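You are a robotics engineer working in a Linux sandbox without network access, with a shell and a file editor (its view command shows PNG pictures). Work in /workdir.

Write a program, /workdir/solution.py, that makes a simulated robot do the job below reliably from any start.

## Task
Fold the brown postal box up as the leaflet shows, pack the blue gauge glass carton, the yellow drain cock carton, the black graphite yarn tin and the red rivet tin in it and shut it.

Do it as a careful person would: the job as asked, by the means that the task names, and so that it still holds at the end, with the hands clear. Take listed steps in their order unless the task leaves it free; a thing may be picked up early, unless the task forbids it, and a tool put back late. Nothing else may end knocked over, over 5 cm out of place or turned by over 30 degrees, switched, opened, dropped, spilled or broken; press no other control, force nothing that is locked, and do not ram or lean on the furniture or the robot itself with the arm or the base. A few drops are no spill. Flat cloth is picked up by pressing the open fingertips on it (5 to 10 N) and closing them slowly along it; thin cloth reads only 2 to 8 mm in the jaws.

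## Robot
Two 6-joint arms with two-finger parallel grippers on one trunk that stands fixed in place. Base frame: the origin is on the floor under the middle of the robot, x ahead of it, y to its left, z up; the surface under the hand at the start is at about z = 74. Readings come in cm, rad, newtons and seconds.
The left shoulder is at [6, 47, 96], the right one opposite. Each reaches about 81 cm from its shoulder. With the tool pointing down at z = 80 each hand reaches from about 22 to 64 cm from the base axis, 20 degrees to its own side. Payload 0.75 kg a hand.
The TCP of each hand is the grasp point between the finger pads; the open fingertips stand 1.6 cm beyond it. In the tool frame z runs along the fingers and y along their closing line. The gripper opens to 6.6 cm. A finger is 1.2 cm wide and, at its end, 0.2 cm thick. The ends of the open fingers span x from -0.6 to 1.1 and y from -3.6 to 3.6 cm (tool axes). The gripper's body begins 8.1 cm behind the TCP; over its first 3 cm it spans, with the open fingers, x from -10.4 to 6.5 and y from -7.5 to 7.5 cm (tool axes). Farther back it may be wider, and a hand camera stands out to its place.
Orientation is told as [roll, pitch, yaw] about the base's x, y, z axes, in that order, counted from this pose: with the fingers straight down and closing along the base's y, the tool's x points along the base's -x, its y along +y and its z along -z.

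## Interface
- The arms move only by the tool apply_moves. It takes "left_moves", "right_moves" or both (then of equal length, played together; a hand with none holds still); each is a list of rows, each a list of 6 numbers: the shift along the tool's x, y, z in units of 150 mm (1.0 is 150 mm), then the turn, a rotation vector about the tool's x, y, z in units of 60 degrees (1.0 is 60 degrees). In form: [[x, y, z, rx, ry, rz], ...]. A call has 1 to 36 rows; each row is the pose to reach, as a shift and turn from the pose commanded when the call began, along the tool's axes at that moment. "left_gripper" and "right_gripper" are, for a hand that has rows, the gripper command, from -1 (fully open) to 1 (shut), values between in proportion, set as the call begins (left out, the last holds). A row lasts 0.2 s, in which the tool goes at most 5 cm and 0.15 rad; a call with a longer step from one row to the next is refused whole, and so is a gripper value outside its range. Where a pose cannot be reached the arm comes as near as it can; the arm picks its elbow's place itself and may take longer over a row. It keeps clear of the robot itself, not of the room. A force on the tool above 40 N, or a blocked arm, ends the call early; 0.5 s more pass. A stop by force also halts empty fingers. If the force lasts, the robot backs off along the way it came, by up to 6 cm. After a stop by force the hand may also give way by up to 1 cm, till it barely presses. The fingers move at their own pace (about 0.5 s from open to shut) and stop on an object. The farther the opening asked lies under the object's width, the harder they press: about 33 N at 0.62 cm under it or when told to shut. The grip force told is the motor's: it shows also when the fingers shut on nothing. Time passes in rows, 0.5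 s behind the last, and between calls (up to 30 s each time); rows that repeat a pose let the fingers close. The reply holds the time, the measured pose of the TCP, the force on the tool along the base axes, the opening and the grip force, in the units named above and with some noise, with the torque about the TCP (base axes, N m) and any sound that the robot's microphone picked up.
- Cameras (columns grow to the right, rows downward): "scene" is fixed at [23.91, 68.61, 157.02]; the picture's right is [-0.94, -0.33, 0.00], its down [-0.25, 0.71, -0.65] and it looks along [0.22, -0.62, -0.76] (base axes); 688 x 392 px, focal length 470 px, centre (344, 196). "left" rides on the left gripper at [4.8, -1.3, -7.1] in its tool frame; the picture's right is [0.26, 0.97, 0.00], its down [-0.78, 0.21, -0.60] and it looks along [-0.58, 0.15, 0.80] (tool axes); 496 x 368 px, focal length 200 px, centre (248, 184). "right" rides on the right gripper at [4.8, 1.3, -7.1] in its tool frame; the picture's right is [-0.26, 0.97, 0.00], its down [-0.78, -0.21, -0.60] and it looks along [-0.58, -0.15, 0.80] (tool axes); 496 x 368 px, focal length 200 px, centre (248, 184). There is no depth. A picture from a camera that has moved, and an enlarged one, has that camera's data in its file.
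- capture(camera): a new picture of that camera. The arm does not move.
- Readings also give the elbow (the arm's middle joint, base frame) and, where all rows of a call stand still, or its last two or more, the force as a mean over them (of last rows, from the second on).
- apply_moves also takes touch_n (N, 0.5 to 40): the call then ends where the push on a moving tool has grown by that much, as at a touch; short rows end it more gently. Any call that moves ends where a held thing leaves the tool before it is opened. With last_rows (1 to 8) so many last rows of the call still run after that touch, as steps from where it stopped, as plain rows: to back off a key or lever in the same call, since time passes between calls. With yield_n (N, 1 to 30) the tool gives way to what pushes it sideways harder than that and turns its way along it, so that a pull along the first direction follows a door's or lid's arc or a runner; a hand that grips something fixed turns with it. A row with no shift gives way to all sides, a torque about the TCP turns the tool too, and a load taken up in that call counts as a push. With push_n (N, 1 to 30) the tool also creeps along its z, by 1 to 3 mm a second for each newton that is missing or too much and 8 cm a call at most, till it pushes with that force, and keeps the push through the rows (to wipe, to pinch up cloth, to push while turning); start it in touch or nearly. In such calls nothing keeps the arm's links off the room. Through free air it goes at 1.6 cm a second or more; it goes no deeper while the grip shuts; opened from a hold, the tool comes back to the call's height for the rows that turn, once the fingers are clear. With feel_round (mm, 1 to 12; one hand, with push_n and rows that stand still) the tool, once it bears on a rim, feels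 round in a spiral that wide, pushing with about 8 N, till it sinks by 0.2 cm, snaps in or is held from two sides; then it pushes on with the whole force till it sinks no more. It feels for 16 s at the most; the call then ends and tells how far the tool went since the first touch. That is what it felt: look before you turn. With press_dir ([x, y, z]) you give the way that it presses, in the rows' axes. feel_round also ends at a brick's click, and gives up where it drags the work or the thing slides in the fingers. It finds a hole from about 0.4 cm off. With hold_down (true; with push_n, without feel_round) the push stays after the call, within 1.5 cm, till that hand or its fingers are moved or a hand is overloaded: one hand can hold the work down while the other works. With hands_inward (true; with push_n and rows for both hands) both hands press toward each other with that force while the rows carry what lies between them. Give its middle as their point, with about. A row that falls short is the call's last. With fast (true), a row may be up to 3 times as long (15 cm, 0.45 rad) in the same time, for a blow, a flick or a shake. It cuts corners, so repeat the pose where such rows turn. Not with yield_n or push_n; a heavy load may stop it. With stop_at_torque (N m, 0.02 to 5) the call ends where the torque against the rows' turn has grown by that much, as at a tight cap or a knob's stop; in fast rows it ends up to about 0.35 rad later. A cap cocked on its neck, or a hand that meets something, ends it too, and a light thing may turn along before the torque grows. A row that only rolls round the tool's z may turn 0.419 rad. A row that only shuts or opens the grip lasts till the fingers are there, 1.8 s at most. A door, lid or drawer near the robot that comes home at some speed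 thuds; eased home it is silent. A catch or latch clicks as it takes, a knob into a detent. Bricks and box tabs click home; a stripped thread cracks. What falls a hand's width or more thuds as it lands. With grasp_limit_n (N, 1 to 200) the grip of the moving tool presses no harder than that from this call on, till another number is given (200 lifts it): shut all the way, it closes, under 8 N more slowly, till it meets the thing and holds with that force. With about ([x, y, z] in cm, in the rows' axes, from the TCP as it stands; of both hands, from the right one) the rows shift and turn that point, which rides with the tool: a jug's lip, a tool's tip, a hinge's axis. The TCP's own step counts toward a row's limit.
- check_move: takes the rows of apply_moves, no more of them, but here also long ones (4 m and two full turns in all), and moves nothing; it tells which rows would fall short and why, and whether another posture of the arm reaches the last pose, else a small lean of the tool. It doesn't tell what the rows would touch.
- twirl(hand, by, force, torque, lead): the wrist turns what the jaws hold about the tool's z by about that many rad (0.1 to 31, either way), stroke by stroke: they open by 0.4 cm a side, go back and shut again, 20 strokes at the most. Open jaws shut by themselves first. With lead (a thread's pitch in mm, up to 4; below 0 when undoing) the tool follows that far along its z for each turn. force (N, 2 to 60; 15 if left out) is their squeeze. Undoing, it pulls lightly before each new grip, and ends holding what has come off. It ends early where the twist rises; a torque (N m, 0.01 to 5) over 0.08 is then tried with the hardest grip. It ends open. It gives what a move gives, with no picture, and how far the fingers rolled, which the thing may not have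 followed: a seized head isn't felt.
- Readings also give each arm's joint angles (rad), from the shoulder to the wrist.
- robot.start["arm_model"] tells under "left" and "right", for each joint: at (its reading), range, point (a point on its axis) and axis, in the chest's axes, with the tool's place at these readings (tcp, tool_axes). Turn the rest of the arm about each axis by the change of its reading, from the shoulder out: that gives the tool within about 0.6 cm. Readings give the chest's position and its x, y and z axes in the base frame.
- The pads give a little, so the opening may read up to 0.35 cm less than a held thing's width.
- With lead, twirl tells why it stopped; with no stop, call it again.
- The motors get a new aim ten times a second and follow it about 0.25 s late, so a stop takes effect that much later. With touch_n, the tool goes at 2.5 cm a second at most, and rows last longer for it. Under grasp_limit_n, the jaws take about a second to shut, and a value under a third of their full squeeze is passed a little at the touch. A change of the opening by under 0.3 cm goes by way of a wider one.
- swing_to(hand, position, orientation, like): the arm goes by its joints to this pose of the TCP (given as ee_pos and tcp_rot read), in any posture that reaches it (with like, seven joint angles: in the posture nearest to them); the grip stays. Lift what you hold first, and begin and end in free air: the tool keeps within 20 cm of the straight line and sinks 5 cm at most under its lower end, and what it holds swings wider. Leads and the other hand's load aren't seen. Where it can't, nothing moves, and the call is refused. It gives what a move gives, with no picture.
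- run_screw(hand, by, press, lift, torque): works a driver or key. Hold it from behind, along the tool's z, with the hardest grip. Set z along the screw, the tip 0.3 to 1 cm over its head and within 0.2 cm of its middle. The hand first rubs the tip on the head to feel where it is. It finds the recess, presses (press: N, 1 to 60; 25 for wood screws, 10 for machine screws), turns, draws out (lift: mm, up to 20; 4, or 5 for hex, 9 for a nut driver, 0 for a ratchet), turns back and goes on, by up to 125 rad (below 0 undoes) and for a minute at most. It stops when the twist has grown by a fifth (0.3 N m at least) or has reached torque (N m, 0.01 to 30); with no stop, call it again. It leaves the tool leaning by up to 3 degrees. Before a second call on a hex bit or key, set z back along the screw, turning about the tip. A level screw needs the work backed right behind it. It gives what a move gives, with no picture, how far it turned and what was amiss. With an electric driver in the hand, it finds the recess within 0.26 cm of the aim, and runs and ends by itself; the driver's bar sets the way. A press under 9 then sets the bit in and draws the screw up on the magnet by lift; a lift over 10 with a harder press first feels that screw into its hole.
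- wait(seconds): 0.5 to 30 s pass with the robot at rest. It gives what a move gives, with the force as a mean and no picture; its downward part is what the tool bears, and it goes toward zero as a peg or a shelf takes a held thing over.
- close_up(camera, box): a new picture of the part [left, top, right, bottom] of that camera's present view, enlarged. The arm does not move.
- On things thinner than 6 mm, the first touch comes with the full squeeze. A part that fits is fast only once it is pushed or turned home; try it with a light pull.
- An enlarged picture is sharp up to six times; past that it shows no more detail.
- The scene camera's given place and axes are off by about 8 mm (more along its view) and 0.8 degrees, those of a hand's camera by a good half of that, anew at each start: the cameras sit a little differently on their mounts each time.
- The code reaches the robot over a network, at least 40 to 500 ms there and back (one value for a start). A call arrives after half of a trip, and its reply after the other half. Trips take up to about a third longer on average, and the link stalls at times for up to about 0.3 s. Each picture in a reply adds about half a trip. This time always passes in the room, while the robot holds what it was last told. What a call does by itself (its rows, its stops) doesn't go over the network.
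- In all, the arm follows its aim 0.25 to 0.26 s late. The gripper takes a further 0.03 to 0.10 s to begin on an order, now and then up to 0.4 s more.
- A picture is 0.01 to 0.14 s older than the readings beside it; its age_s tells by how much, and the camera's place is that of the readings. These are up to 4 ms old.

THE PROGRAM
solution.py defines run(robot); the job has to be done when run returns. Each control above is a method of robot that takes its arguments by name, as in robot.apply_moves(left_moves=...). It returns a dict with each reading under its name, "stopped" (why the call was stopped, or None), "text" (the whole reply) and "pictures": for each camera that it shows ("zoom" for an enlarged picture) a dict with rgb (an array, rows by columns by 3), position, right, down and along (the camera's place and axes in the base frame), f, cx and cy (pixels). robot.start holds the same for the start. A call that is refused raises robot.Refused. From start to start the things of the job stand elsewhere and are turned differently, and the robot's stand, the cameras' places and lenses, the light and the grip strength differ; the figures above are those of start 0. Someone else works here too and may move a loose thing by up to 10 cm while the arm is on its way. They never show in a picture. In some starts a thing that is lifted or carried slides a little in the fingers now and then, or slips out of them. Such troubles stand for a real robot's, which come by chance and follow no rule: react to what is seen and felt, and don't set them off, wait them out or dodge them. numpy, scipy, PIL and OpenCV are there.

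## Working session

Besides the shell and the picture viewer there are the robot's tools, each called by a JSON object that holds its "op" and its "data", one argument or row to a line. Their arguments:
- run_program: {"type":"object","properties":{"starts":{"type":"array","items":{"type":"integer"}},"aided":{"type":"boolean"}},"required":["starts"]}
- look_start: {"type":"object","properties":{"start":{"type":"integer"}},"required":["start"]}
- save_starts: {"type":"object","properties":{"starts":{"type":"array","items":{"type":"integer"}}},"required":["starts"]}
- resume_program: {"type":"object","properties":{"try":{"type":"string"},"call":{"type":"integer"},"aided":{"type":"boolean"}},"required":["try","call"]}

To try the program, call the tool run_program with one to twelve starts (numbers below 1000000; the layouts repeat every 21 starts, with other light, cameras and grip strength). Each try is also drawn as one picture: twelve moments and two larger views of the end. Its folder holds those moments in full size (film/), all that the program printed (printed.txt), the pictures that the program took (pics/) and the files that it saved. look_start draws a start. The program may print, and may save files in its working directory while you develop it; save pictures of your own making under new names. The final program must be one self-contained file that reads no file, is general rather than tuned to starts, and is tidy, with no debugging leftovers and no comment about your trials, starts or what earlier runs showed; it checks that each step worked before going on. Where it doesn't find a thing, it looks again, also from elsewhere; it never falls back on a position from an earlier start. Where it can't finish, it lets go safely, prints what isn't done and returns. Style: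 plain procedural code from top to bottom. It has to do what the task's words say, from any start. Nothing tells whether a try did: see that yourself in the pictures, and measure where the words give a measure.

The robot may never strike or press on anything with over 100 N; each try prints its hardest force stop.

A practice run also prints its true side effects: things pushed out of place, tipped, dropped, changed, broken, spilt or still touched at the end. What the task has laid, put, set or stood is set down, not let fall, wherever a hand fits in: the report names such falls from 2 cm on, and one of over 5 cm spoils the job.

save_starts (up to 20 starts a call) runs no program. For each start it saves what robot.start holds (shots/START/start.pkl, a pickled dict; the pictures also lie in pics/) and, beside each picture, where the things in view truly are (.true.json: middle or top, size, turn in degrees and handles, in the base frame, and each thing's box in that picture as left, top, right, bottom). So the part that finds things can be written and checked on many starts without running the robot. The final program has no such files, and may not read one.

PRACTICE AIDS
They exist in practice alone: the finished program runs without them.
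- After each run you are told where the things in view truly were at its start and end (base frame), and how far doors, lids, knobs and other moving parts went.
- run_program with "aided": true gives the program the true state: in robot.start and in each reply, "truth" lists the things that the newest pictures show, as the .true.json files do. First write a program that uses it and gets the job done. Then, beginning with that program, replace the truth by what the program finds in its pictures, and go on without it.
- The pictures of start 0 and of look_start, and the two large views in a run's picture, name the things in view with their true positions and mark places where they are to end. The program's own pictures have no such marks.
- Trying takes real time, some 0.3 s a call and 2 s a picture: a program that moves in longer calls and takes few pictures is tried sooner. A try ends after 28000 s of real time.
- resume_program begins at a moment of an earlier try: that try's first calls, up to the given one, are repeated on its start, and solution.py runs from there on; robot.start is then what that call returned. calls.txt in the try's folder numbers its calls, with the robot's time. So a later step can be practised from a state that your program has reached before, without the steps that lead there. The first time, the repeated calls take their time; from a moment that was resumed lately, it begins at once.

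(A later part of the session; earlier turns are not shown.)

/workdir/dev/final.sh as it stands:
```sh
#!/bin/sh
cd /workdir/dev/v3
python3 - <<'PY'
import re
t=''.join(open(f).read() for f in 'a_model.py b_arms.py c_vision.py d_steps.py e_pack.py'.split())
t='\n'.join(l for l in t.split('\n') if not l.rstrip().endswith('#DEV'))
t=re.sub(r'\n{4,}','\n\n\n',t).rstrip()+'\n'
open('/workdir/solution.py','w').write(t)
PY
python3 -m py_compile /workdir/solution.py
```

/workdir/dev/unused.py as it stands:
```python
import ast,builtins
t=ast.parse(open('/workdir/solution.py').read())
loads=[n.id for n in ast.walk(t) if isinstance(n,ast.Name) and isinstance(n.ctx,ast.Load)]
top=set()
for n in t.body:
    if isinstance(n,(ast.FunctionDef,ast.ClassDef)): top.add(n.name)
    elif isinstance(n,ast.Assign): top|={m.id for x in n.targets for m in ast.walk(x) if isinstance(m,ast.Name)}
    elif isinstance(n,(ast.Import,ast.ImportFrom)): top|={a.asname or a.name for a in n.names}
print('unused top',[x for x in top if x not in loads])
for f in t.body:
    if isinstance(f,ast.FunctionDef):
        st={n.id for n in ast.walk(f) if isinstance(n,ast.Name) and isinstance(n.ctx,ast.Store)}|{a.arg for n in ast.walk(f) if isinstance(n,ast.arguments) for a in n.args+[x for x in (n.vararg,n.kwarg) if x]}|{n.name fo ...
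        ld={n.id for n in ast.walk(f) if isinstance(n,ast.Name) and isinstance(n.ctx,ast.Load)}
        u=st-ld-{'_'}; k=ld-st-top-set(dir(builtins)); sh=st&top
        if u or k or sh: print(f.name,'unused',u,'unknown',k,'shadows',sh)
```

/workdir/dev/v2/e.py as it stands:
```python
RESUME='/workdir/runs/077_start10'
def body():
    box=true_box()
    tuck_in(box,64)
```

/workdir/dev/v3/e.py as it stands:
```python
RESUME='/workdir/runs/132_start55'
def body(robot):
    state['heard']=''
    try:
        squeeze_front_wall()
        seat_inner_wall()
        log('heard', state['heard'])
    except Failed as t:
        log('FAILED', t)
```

```bash
cd /workdir; : > dev/v3/e.py; sh dev/final.sh; python3 dev/unused.py; grep -c DEV solution.py; awk 'length>120' solution.py | wc -l; wc -l solution.py; cp solution.py dev/final_3.py; python3 -m py_compile solution.py && echo ok
```

```text
unused top ['run']
0
0
1695 solution.py
ok
```

{"op": "run_program", "data": {
  "starts": [59,60,61,62,63,64]
}}

```text
start 59: the program ran to its end; ended at 867 s after 507 calls; force stops 0; side effects: none; picture: runs/136_start59/film.png
truly, at the start (base frame, cm): brown postal box middle [40.7, 22.4, 74.1], turned -80.0 degrees; blue gauge glass carton middle [41.1, -3.5, 76.0], turned -82.0 degrees; brown postal box inside top [40.9, 22.5, 74.3], turned -80.0 degrees; yellow drain cock carton middle [29.4, -4.8, 76.0], turned -82.0 degrees; black graphite yarn tin middle [42.4, -12.6, 75.9], turned -82.0 degrees; red rivet tin middle [30.8, -13.9, 75.9], turned -82.0 degrees; order board middle [35.5, -8.2, 74.5], turned -82.0 degrees; brown postal box front wall middle [30.8, 20.7, 74.1], turned to -0.0 degrees (shut 90.0, open 0.0); brown postal box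 right side middle [42.9, 10.1, 74.1], turned to 0.0 degrees (shut 90.0, open 0.0); brown postal box wall top middle [28.1, 20.2, 74.1], turned to -0.0 degrees (shut 90.0, open 0.0); brown postal box right front ear middle [32.8, 8.3, 74.1], turned to -0.0 degrees (shut 90.0, open 0.0); brown postal box inner wall middle [25.5, 19.7, 74.1], turned to -0.0 degrees (shut 90.0, open 0.0); brown postal box back wall middle [50.7, 24.2, 74.1], turned to -0.0 degrees (shut 90.0, open 0.0); brown postal box right back ear middle [52.8, 11.8, 74.1], turned to 0.0 degrees (shut 90.0, open 0.0); brown postal box left side middle [38.6, 34.8, 74.1], turned to 0.0 degrees (shut 90.0, open 0.0); brown postal box left front ear middle [28.5, 33.0, 74.1], turned to -0.0 degrees (shut 90.0, open 0.0)
truly, at the end (base frame, cm): brown postal box middle [38.2, 15.6, 74.1], turned -3.0 degrees; order board middle [35.5, -8.2, 74.5], turned -82.0 degrees; brown postal box left back ear middle [31.2, 23.3, 76.6], turned to 89.4 degrees (shut 90.0, open 0.0); brown postal box left lid wing middle [28.5, 16.5, 77.1], turned to 87.7 degrees (shut 90.0, open 0.0); brown postal box left side middle [28.1, 16.2, 76.6], turned to 89.3 degrees (shut 90.0, open 0.0); brown postal box lid middle [38.3, 16.3, 79.0], turned to 92.6 degrees (shut 90.0, open 0.0); brown postal box back wall middle [38.7, 23.3, 76.6], turned to 87.3 degrees (shut 90.0, open 0.0); brown postal box wall top middle [37.8, 8.2, 78.9], turned to 91.6 degrees (shut 90.0, open 0.0); brown postal box lid flap middle [37.9, 9.1, 77.0], turned to 87.0 degrees (shut 90.0, open 0.0); red club t-shirt middle [49.9, -58.9, 74.2], its own corners (two of the hem, then the upper outer ends) [[26.4, -80.1, 74.2], [21.9, -43.9, 74.3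], [59.2, -30.1, 74.3], [65.8, -84.6, 74.3]], the middle of its top edge [72.1, -56.1, 74.2], 100% lying open; brown postal box inner wall middle [37.8, 8.6, 76.6], turned to 87.6 degrees (shut 90.0, open 0.0); brown postal box front wall middle [37.8, 7.9, 76.6], turned to 89.4 degrees (shut 90.0, open 0.0); brown postal box right lid wing middle [48.0, 15.4, 77.1], turned to 87.7 degrees (shut 90.0, open 0.0); brown postal box right side middle [48.4, 15.0, 76.6], turned to 89.3 degrees (shut 90.0, open 0.0)
truly, parts that move: brown postal box front wall turns from 90 (shut) to 0 (open) degrees: -0 at the start, -0 to 91.4 on the way, 89.4 at the end; brown postal box right side turns from 90 (shut) to 0 (open) degrees: 0 at the start, -0.1 to 140.5 on the way, 89.3 at the end; brown postal box wall top turns from 90 (shut) to 0 (open) degrees: -0 at the start, -0 to 97.6 on the way, 91.6 at the end; brown postal box right front ear turns from 90 (shut) to 0 (open) degrees: -0 at the start, -7.6 to 157.7 on the way, 89.6 at the end; brown postal box inner wall turns from 90 (shut) to 0 (open) degrees: -0 at the start, -0 to 110.5 on the way, 87.6 at the end; brown postal box back wall turns from 90 (shut) to 0 (open) degrees: -0 at the start, -2.1 to 90.6 on the way, 87.3 at the end; brown postal box right back ear turns from 90 (shut) to 0 (open) degrees: 0 at the start, -7.6 to 157.1 on the way, 89.4 at the end; brown postal box left side turns from 90 (shut) to 0 (open) degrees: 0 at the start, 0 to 140.9 on the way, 89.3 at the end
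Trying again to pack the black graphite yarn tin: the right hand was stopped: stopped in row 8 (right hand): the held thing left the tool; the commanded pose is now the measured one
The box is folded, packed and shut.

start 60: the program ran to its end; ended at 861 s after 508 calls; force stops 0; side effects: none; picture: runs/136_start60/film.png
truly, at the start (base frame, cm): brown postal box middle [35.0, 19.5, 74.1], turned -86.0 degrees; blue gauge glass carton middle [41.1, -11.1, 76.0], turned -75.0 degrees; brown postal box inside top [35.2, 19.5, 74.3], turned -86.0 degrees; yellow drain cock carton middle [29.6, -13.7, 76.0], turned -75.0 degrees; black graphite yarn tin middle [43.4, -20.0, 75.9], turned -75.0 degrees; red rivet tin middle [32.0, -22.6, 75.9], turned -75.0 degrees; order board middle [36.0, -16.4, 74.5], turned -75.0 degrees; brown postal box right side middle [35.9, 7.0, 74.1], turned to 0.0 degrees (shut 90.0, open 0.0); brown postal box front wall middle [25.0, 18.8, 74.1], turned to -0.0 degrees (shut 90.0, open 0.0); brown postal box right front ear middle [25.7, 6.3, 74.1], turned to -0.0 degrees (shut 90.0, open 0.0); brown postal box wall top middle [22.3, 18.6, 74.1], turned to -0.0 degrees (shut 90.0, open 0.0); brown postal box inner wall middle [19.6, 18.4, 74.1], turned to -0.0 degrees (shut 90.0, open 0.0); brown postal box right back ear middle [45.9, 7.7, 74.1], turned to 0.0 degrees (shut 90.0, open 0.0); brown postal box back wall middle [45.1, 20.2, 74.1], turned to -0.0 degrees (shut 90.0, open 0.0); brown postal box left side middle [34.2, 32.0, 74.1], turned to 0.0 degrees (shut 90.0, open 0.0); brown postal box left front ear middle [23.9, 31.3, 74.1], turned to -0.0 degrees (shut 90.0, open 0.0)
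truly, at the end (base frame, cm): brown postal box middle [38.1, 15.5, 74.1], turned -3.0 degrees; order board middle [36.0, -16.4, 74.5], turned -75.0 degrees; brown postal box left back ear middle [31.0, 23.2, 76.6], turned to 89.4 degrees (shut 90.0, open 0.0); brown postal box left lid wing middle [28.4, 16.4, 77.1], turned to 87.7 degrees (shut 90.0, open 0.0); brown postal box left side middle [27.9, 16.0, 76.6], turned to 89.3 degrees (shut 90.0, open 0.0); brown postal box lid middle [38.1, 16.2, 78.9], turned to 92.8 degrees (shut 90.0, open 0.0); brown postal box back wall middle [38.5, 23.3, 76.6], turned to 87.4 degrees (shut 90.0, open 0.0); brown postal box left front ear middle [30.5, 8.5, 76.6], turned to 89.6 degrees (shut 90.0, open 0.0); brown postal box wall top middle [37.7, 8.2, 78.9], turned to 91.2 degrees (shut 90.0, open 0.0); brown postal box lid flap middle [37.8, 9.0, 76.9], turned to 86.8 degrees (shut 90.0, open 0.0); brown postal box inner wall middle [37.8, 8.5, 76.6], turned to 87.9 degrees (shut 90.0, open 0.0); brown postal box front wall middle [37.7, 7.8, 76.6], turned to 89.4 degrees (shut 90.0, open 0.0); brown postal box right lid wing middle [47.9, 15.4, 77.1], turned to 87.7 degrees (shut 90.0, open 0.0); brown postal box right side middle [48.3, 15.0, 76.6], turned to 89.3 degrees (shut 90.0, open 0.0); red club t-shirt middle [49.9, -63.9, 74.2], its own corners (two of the hem, then the upper outer ends) [[26.3, -85.2, 74.2], [21.9, -49.0, 74.3], [59.2, -35.1, 74.3], [65.8, -89.6, 74.3]], the middle of its top edge [72.1, -61.2, 74.2], 100% lying open
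truly, parts that move: brown postal box right side turns from 90 (shut) to 0 (open) degrees: 0 at the start, -0.1 to 140.5 on the way, 89.3 at the end; brown postal box front wall turns from 90 (shut) to 0 (open) degrees: -0 at the start, -0.3 to 91.3 on the way, 89.4 at the end; brown postal box right front ear turns from 90 (shut) to 0 (open) degrees: -0 at the start, -7.5 to 156.9 on the way, 89.6 at the end; brown postal box wall top turns from 90 (shut) to 0 (open) degrees: -0 at the start, -0.1 to 97.4 on the way, 91.2 at the end; brown postal box inner wall turns from 90 (shut) to 0 (open) degrees: -0 at the start, -0 to 109.6 on the way, 87.9 at the end; brown postal box right back ear turns from 90 (shut) to 0 (open) degrees: 0 at the start, -7.5 to 156.3 on the way, 89.4 at the end; brown postal box back wall turns from 90 (shut) to 0 (open) degrees: -0 at the start, -1.6 to 90.6 on the way, 87.4 at the end; brown postal box left side turns from 90 (shut) to 0 (open) degrees: 0 at the start, 0 to 140.8 on the way, 89.3 at the end
The box is folded, packed and shut.

start 61: the program ran to its end; ended at 903 s after 511 calls; force stops 0; side effects: none; picture: runs/136_start61/film.png
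truly, at the start (base frame, cm): brown postal box middle [35.9, 16.7, 74.1], turned -78.0 degrees; blue gauge glass carton middle [43.2, -13.4, 76.0], turned -103.0 degrees; brown postal box inside top [36.0, 16.7, 74.3], turned -78.0 degrees; yellow drain cock carton middle [31.9, -10.4, 76.0], turned -103.0 degrees; black graphite yarn tin middle [41.2, -22.4, 75.9], turned -103.0 degrees; red rivet tin middle [29.8, -19.4, 75.9], turned -103.0 degrees; order board middle [36.3, -15.7, 74.5], turned -103.0 degrees; brown postal box right side middle [38.4, 4.4, 74.1], turned to 0.0 degrees (shut 90.0, open 0.0); brown postal box front wall middle [26.0, 14.7, 74.1], turned to -0.0 degrees (shut 90.0, open 0.0); brown postal box right front ear middle [28.4, 2.3, 74.1], turned to -0.0 degrees (shut 90.0, open 0.0); brown postal box wall top middle [23.3, 14.1, 74.1], turned to -0.0 degrees (shut 90.0, open 0.0); brown postal box inner wall middle [20.7, 13.6, 74.1], turned to -0.0 degrees (shut 90.0, open 0.0); brown postal box back wall middle [45.7, 18.7, 74.1], turned to -0.0 degrees (shut 90.0, open 0.0); brown postal box right back ear middle [48.2, 6.4, 74.1], turned to 0.0 degrees (shut 90.0, open 0.0); brown postal box left side middle [33.3, 29.0, 74.1], turned to 0.0 degrees (shut 90.0, open 0.0); brown postal box left front ear middle [23.3, 26.9, 74.1], turned to -0.0 degrees (shut 90.0, open 0.0)
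truly, at the end (base frame, cm): brown postal box middle [38.7, 15.2, 74.1], turned -2.0 degrees; brown postal box inside top [38.7, 15.3, 74.3], turned -2.0 degrees; order board middle [36.3, -15.7, 74.5], turned -103.0 degrees; brown postal box left back ear middle [31.4, 22.7, 76.6], turned to 89.4 degrees (shut 90.0, open 0.0); brown postal box left lid wing middle [28.9, 15.9, 77.0], turned to 87.7 degrees (shut 90.0, open 0.0); brown postal box left side middle [28.5, 15.5, 76.6], turned to 89.4 degrees (shut 90.0, open 0.0); brown postal box back wall middle [38.9, 22.9, 76.6], turned to 87.4 degrees (shut 90.0, open 0.0); brown postal box lid middle [38.7, 15.9, 78.8], turned to 93.6 degrees (shut 90.0, open 0.0); brown postal box left front ear middle [31.2, 8.1, 76.6], turned to 89.6 degrees (shut 90.0, open 0.0); brown postal box wall top middle [38.4, 7.8, 78.9], turned to 91.9 degrees (shut 90.0, open 0.0); brown postal box lid flap middle [38.4, 8.6, 76.7], turned to 86.0 degrees (shut 90.0, open 0.0); brown postal box inner wall middle [38.4, 8.2, 76.6], turned to 87.3 degrees (shut 90.0, open 0.0); brown postal box front wall middle [38.4, 7.5, 76.6], turned to 89.4 degrees (shut 90.0, open 0.0); brown postal box right lid wing middle [48.4, 15.3, 77.0], turned to 87.7 degrees (shut 90.0, open 0.0); brown postal box right side middle [48.8, 14.8, 76.6], turned to 89.4 degrees (shut 90.0, open 0.0); red club t-shirt middle [49.9, -63.9, 74.2], its own corners (two of the hem, then the upper outer ends) [[26.3, -85.2, 74.2], [21.9, -49.0, 74.3], [59.2, -35.1, 74.3], [65.8, -89.6, 74.3]], the middle of its top edge [72.1, -61.2, 74.2], 100% lying open
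truly, parts that move: brown postal box right side turns from 90 (shut) to 0 (open) degrees: 0 at the start, -0.1 to 140.6 on the way, 89.4 at the end; brown postal box front wall turns from 90 (shut) to 0 (open) degrees: -0 at the start, -0 to 91.4 on the way, 89.4 at the end; brown postal box right front ear turns from 90 (shut) to 0 (open) degrees: -0 at the start, -7.8 to 156.9 on the way, 89.6 at the end; brown postal box wall top turns from 90 (shut) to 0 (open) degrees: -0 at the start, -0 to 97.5 on the way, 91.9 at the end; brown postal box inner wall turns from 90 (shut) to 0 (open) degrees: -0 at the start, -0 to 108.8 on the way, 87.3 at the end; brown postal box back wall turns from 90 (shut) to 0 (open) degrees: -0 at the start, -1.8 to 90.6 on the way, 87.4 at the end; brown postal box right back ear turns from 90 (shut) to 0 (open) degrees: 0 at the start, -7.8 to 157.1 on the way, 89.4 at the end; brown postal box left side turns from 90 (shut) to 0 (open) degrees: 0 at the start, 0 to 141.4 on the way, 89.4 at the end
The box is folded, packed and shut.

start 62: the program ran to its end; ended at 897 s after 520 calls; force stops 0; side effects: none; picture: runs/136_start62/film.png
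truly, at the start (base frame, cm): brown postal box middle [43.3, 28.8, 74.1], turned -79.0 degrees; blue gauge glass carton middle [42.6, -3.9, 76.0], turned -90.0 degrees; brown postal box inside top [43.5, 28.8, 74.3], turned -79.0 degrees; yellow drain cock carton middle [30.9, -3.5, 76.0], turned -90.0 degrees; black graphite yarn tin middle [42.6, -13.1, 75.9], turned -90.0 degrees; red rivet tin middle [30.9, -12.7, 75.9], turned -90.0 degrees; order board middle [36.4, -7.7, 74.5], turned -90.0 degrees; brown postal box right front ear middle [35.7, 14.4, 74.1], turned to -0.0 degrees (shut 90.0, open 0.0); brown postal box front wall middle [33.4, 26.8, 74.1], turned to -0.0 degrees (shut 90.0, open 0.0); brown postal box wall top middle [30.7, 26.2, 74.1], turned to -0.0 degrees (shut 90.0, open 0.0); brown postal box inner wall middle [28.1, 25.7, 74.1], turned to -0.0 degrees (shut 90.0, open 0.0); brown postal box right side middle [45.8, 16.4, 74.1], turned to 0.0 degrees (shut 90.0, open 0.0); brown postal box right back ear middle [55.6, 18.4, 74.1], turned to 0.0 degrees (shut 90.0, open 0.0); brown postal box left front ear middle [30.8, 39.1, 74.1], turned to -0.0 degrees (shut 90.0, open 0.0); brown postal box back wall middle [53.2, 30.7, 74.1], turned to -0.0 degrees (shut 90.0, open 0.0); brown postal box left side middle [40.8, 41.1, 74.1], turned to 0.0 degrees (shut 90.0, open 0.0)
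truly, at the end (base frame, cm): brown postal box middle [39.3, 15.6, 74.1], turned -3.0 degrees; order board middle [36.4, -7.7, 74.5], turned -90.0 degrees; brown postal box left back ear middle [32.2, 23.3, 76.6], turned to 89.4 degrees (shut 90.0, open 0.0); brown postal box left lid wing middle [29.5, 16.5, 77.1], turned to 87.7 degrees (shut 90.0, open 0.0); brown postal box left side middle [29.1, 16.2, 76.6], turned to 89.3 degrees (shut 90.0, open 0.0); brown postal box lid middle [39.3, 16.3, 78.9], turned to 92.6 degrees (shut 90.0, open 0.0); brown postal box back wall middle [39.7, 23.4, 76.6], turned to 87.3 degrees (shut 90.0, open 0.0); brown postal box wall top middle [38.9, 8.2, 78.9], turned to 90.9 degrees (shut 90.0, open 0.0); red club t-shirt middle [54.9, -53.9, 74.2], its own corners (two of the hem, then the upper outer ends) [[31.3, -75.2, 74.2], [26.9, -39.0, 74.3], [64.2, -25.1, 74.3], [70.8, -79.6, 74.3]], the middle of its top edge [77.1, -51.2, 74.2], 100% lying open; brown postal box lid flap middle [38.9, 9.1, 77.0], turned to 86.9 degrees (shut 90.0, open 0.0); brown postal box inner wall middle [38.9, 8.6, 76.6], turned to 88.2 degrees (shut 90.0, open 0.0); brown postal box front wall middle [38.9, 7.9, 76.6], turned to 89.4 degrees (shut 90.0, open 0.0); brown postal box right lid wing middle [49.1, 15.5, 77.1], turned to 87.7 degrees (shut 90.0, open 0.0); brown postal box right side middle [49.4, 15.0, 76.6], turned to 89.3 degrees (shut 90.0, open 0.0)
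truly, parts that move: brown postal box right front ear turns from 90 (shut) to 0 (open) degrees: -0 at the start, -6.7 to 158.4 on the way, 89.6 at the end; brown postal box front wall turns from 90 (shut) to 0 (open) degrees: -0 at the start, -0 to 91.3 on the way, 89.4 at the end; brown postal box wall top turns from 90 (shut) to 0 (open) degrees: -0 at the start, -0 to 97.9 on the way, 90.9 at the end; brown postal box inner wall turns from 90 (shut) to 0 (open) degrees: -0 at the start, -0 to 110.3 on the way, 88.2 at the end; brown postal box right side turns from 90 (shut) to 0 (open) degrees: 0 at the start, -0.1 to 139.9 on the way, 89.3 at the end; brown postal box right back ear turns from 90 (shut) to 0 (open) degrees: 0 at the start, -6.7 to 154.5 on the way, 89.4 at the end; brown postal box left front ear turns from 90 (shut) to 0 (open) degrees: -0 at the start, -9 to 156.4 on the way, 89.6 at the end; brown postal box back wall turns from 90 (shut) to 0 (open) degrees: -0 at the start, -1.5 to 90.6 on the way, 87.3 at the end
The box is folded, packed and shut.

start 63: the program ran to its end; ended at 830 s after 490 calls; force stops 0; side effects: none; picture: runs/136_start63/film.png
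truly, at the start (base frame, cm): brown postal box middle [35.6, 17.4, 74.1], turned -91.0 degrees; blue gauge glass carton middle [42.8, -9.0, 76.0], turned -85.0 degrees; brown postal box inside top [35.7, 17.4, 74.3], turned -91.0 degrees; yellow drain cock carton middle [31.1, -9.6, 76.0], turned -85.0 degrees; black graphite yarn tin middle [43.6, -18.1, 75.9], turned -85.0 degrees; red rivet tin middle [31.9, -18.7, 75.9], turned -85.0 degrees; order board middle [36.9, -13.3, 74.5], turned -85.0 degrees; brown postal box back wall middle [45.6, 17.4, 74.1], turned to -0.0 degrees (shut 90.0, open 0.0); brown postal box left side middle [35.7, 30.0, 74.1], turned to 0.0 degrees (shut 90.0, open 0.0); brown postal box front wall middle [25.5, 17.5, 74.1], turned to -0.0 degrees (shut 90.0, open 0.0); brown postal box right side middle [35.4, 4.9, 74.1], turned to 0.0 degrees (shut 90.0, open 0.0); brown postal box left back ear middle [45.7, 29.9, 74.1], turned to 0.0 degrees (shut 90.0, open 0.0); brown postal box wall top middle [22.7, 17.6, 74.1], turned to -0.0 degrees (shut 90.0, open 0.0); brown postal box right back ear middle [45.5, 4.8, 74.1], turned to 0.0 degrees (shut 90.0, open 0.0); brown postal box right front ear middle [25.2, 5.0, 74.1], turned to -0.0 degrees (shut 90.0, open 0.0); brown postal box lid middle [55.2, 17.3, 74.1], turned to -0.0 degrees (shut 90.0, open 0.0)
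truly, at the end (base frame, cm): brown postal box middle [37.6, 14.9, 74.1], turned -3.0 degrees; brown postal box inside top [37.6, 15.0, 74.3], turned -3.0 degrees; brown postal box left back ear middle [30.5, 22.6, 76.6], turned to 89.4 degrees (shut 90.0, open 0.0); brown postal box left lid wing middle [27.8, 15.8, 77.0], turned to 87.8 degrees (shut 90.0, open 0.0); brown postal box left side middle [27.4, 15.4, 76.6], turned to 89.9 degrees (shut 90.0, open 0.0); brown postal box back wall middle [38.0, 22.6, 76.6], turned to 87.4 degrees (shut 90.0, open 0.0); brown postal box lid middle [37.6, 15.6, 78.9], turned to 93.3 degrees (shut 90.0, open 0.0); order board middle [36.9, -13.3, 74.5], turned -85.0 degrees; brown postal box wall top middle [37.2, 7.5, 78.9], turned to 91.2 degrees (shut 90.0, open 0.0); brown postal box lid flap middle [37.2, 8.3, 76.8], turned to 86.3 degrees (shut 90.0, open 0.0); brown postal box inner wall middle [37.2, 7.9, 76.6], turned to 88.0 degrees (shut 90.0, open 0.0); brown postal box front wall middle [37.2, 7.2, 76.6], turned to 89.4 degrees (shut 90.0, open 0.0); brown postal box right lid wing middle [47.4, 14.7, 77.0], turned to 87.7 degrees (shut 90.0, open 0.0); brown postal box right side middle [47.7, 14.3, 76.6], turned to 89.3 degrees (shut 90.0, open 0.0)
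truly, parts that move: brown postal box back wall turns from 90 (shut) to 0 (open) degrees: -0 at the start, -1.9 to 90.6 on the way, 87.4 at the end; brown postal box left side turns from 90 (shut) to 0 (open) degrees: 0 at the start, 0 to 141.4 on the way, 89.9 at the end; brown postal box front wall turns from 90 (shut) to 0 (open) degrees: -0 at the start, -0 to 91.3 on the way, 89.4 at the end; brown postal box right side turns from 90 (shut) to 0 (open) degrees: 0 at the start, -0.1 to 141.5 on the way, 89.3 at the end; brown postal box left back ear turns from 90 (shut) to 0 (open) degrees: 0 at the start, -9.3 to 157.5 on the way, 89.4 at the end; brown postal box wall top turns from 90 (shut) to 0 (open) degrees: -0 at the start, -0 to 97.6 on the way, 91.2 at the end; brown postal box right back ear turns from 90 (shut) to 0 (open) degrees: 0 at the start, -9.3 to 156.6 on the way, 89.4 at the end; brown postal box right front ear turns from 90 (shut) to 0 (open) degrees: -0 at the start, -9.2 to 157 on the way, 89.6 at the end
The box is folded, packed and shut.

start 64: the program ran to its end; ended at 977 s after 469 calls; force stops 1, the hardest at 44 N; side effects: none; picture: runs/136_start64/film.png
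truly, at the start (base frame, cm): brown postal box middle [38.4, 24.9, 74.1], turned -64.0 degrees; blue gauge glass carton middle [39.8, -4.6, 76.0], turned -73.0 degrees; brown postal box inside top [38.6, 25.0, 74.3], turned -64.0 degrees; yellow drain cock carton middle [28.5, -7.7, 76.0], turned -73.0 degrees; black graphite yarn tin middle [42.5, -13.4, 75.9], turned -73.0 degrees; red rivet tin middle [31.2, -16.5, 75.9], turned -73.0 degrees; brown postal box front wall middle [29.4, 20.4, 74.1], turned to -0.0 degrees (shut 90.0, open 0.0); brown postal box wall top middle [26.9, 19.2, 74.1], turned to -0.0 degrees (shut 90.0, open 0.0); brown postal box left side middle [32.8, 36.2, 74.1], turned to 0.0 degrees (shut 90.0, open 0.0); brown postal box inner wall middle [24.5, 18.0, 74.1], turned to -0.0 degrees (shut 90.0, open 0.0); brown postal box back wall middle [47.4, 29.4, 74.1], turned to -0.0 degrees (shut 90.0, open 0.0); brown postal box left front ear middle [23.7, 31.6, 74.1], turned to -0.0 degrees (shut 90.0, open 0.0); brown postal box right side middle [44.0, 13.6, 74.1], turned to 0.0 degrees (shut 90.0, open 0.0); brown postal box right front ear middle [34.8, 9.1, 74.1], turned to -0.0 degrees (shut 90.0, open 0.0); order board middle [35.0, -10.1, 74.5], turned -73.0 degrees; brown postal box left back ear middle [41.8, 40.6, 74.1], turned to 0.0 degrees (shut 90.0, open 0.0)
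truly, at the end (base frame, cm): brown postal box middle [39.1, 14.9, 74.1], turned -3.0 degrees; brown postal box inside top [39.1, 15.1, 74.3], turned -3.0 degrees; brown postal box left back ear middle [32.0, 22.7, 76.6], turned to 89.4 degrees (shut 90.0, open 0.0); brown postal box left lid wing middle [29.3, 15.9, 77.0], turned to 87.7 degrees (shut 90.0, open 0.0); brown postal box left side middle [28.9, 15.4, 76.6], turned to 89.4 degrees (shut 90.0, open 0.0); brown postal box lid middle [39.1, 15.7, 78.9], turned to 93.3 degrees (shut 90.0, open 0.0); brown postal box back wall middle [39.4, 22.7, 76.6], turned to 87.4 degrees (shut 90.0, open 0.0); order board middle [35.0, -10.1, 74.5], turned -73.0 degrees; brown postal box wall top middle [38.7, 7.6, 78.9], turned to 92.2 degrees (shut 90.0, open 0.0); brown postal box lid flap middle [38.7, 8.4, 76.8], turned to 86.4 degrees (shut 90.0, open 0.0); brown postal box inner wall middle [38.7, 8.0, 76.6], turned to 87.0 degrees (shut 90.0, open 0.0); brown postal box front wall middle [38.7, 7.3, 76.6], turned to 89.4 degrees (shut 90.0, open 0.0); brown postal box right lid wing middle [48.8, 14.9, 77.0], turned to 87.7 degrees (shut 90.0, open 0.0); brown postal box right side middle [49.2, 14.4, 76.6], turned to 89.4 degrees (shut 90.0, open 0.0)
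truly, parts that move: brown postal box front wall turns from 90 (shut) to 0 (open) degrees: -0 at the start, -0 to 91.4 on the way, 89.4 at the end; brown postal box wall top turns from 90 (shut) to 0 (open) degrees: -0 at the start, -0 to 98.4 on the way, 92.2 at the end; brown postal box left side turns from 90 (shut) to 0 (open) degrees: 0 at the start, -0.1 to 141.1 on the way, 89.4 at the end; brown postal box inner wall turns from 90 (shut) to 0 (open) degrees: -0 at the start, -0 to 109.8 on the way, 87 at the end; brown postal box back wall turns from 90 (shut) to 0 (open) degrees: -0 at the start, -1.7 to 90.7 on the way, 87.4 at the end; brown postal box left front ear turns from 90 (shut) to 0 (open) degrees: -0 at the start, -8.6 to 157.4 on the way, 89.6 at the end; brown postal box right side turns from 90 (shut) to 0 (open) degrees: 0 at the start, -0.1 to 141.2 on the way, 89.4 at the end; brown postal box right front ear turns from 90 (shut) to 0 (open) degrees: -0 at the start, -8.7 to 157.6 on the way, 89.6 at the end
The box is folded, packed and shut.
```

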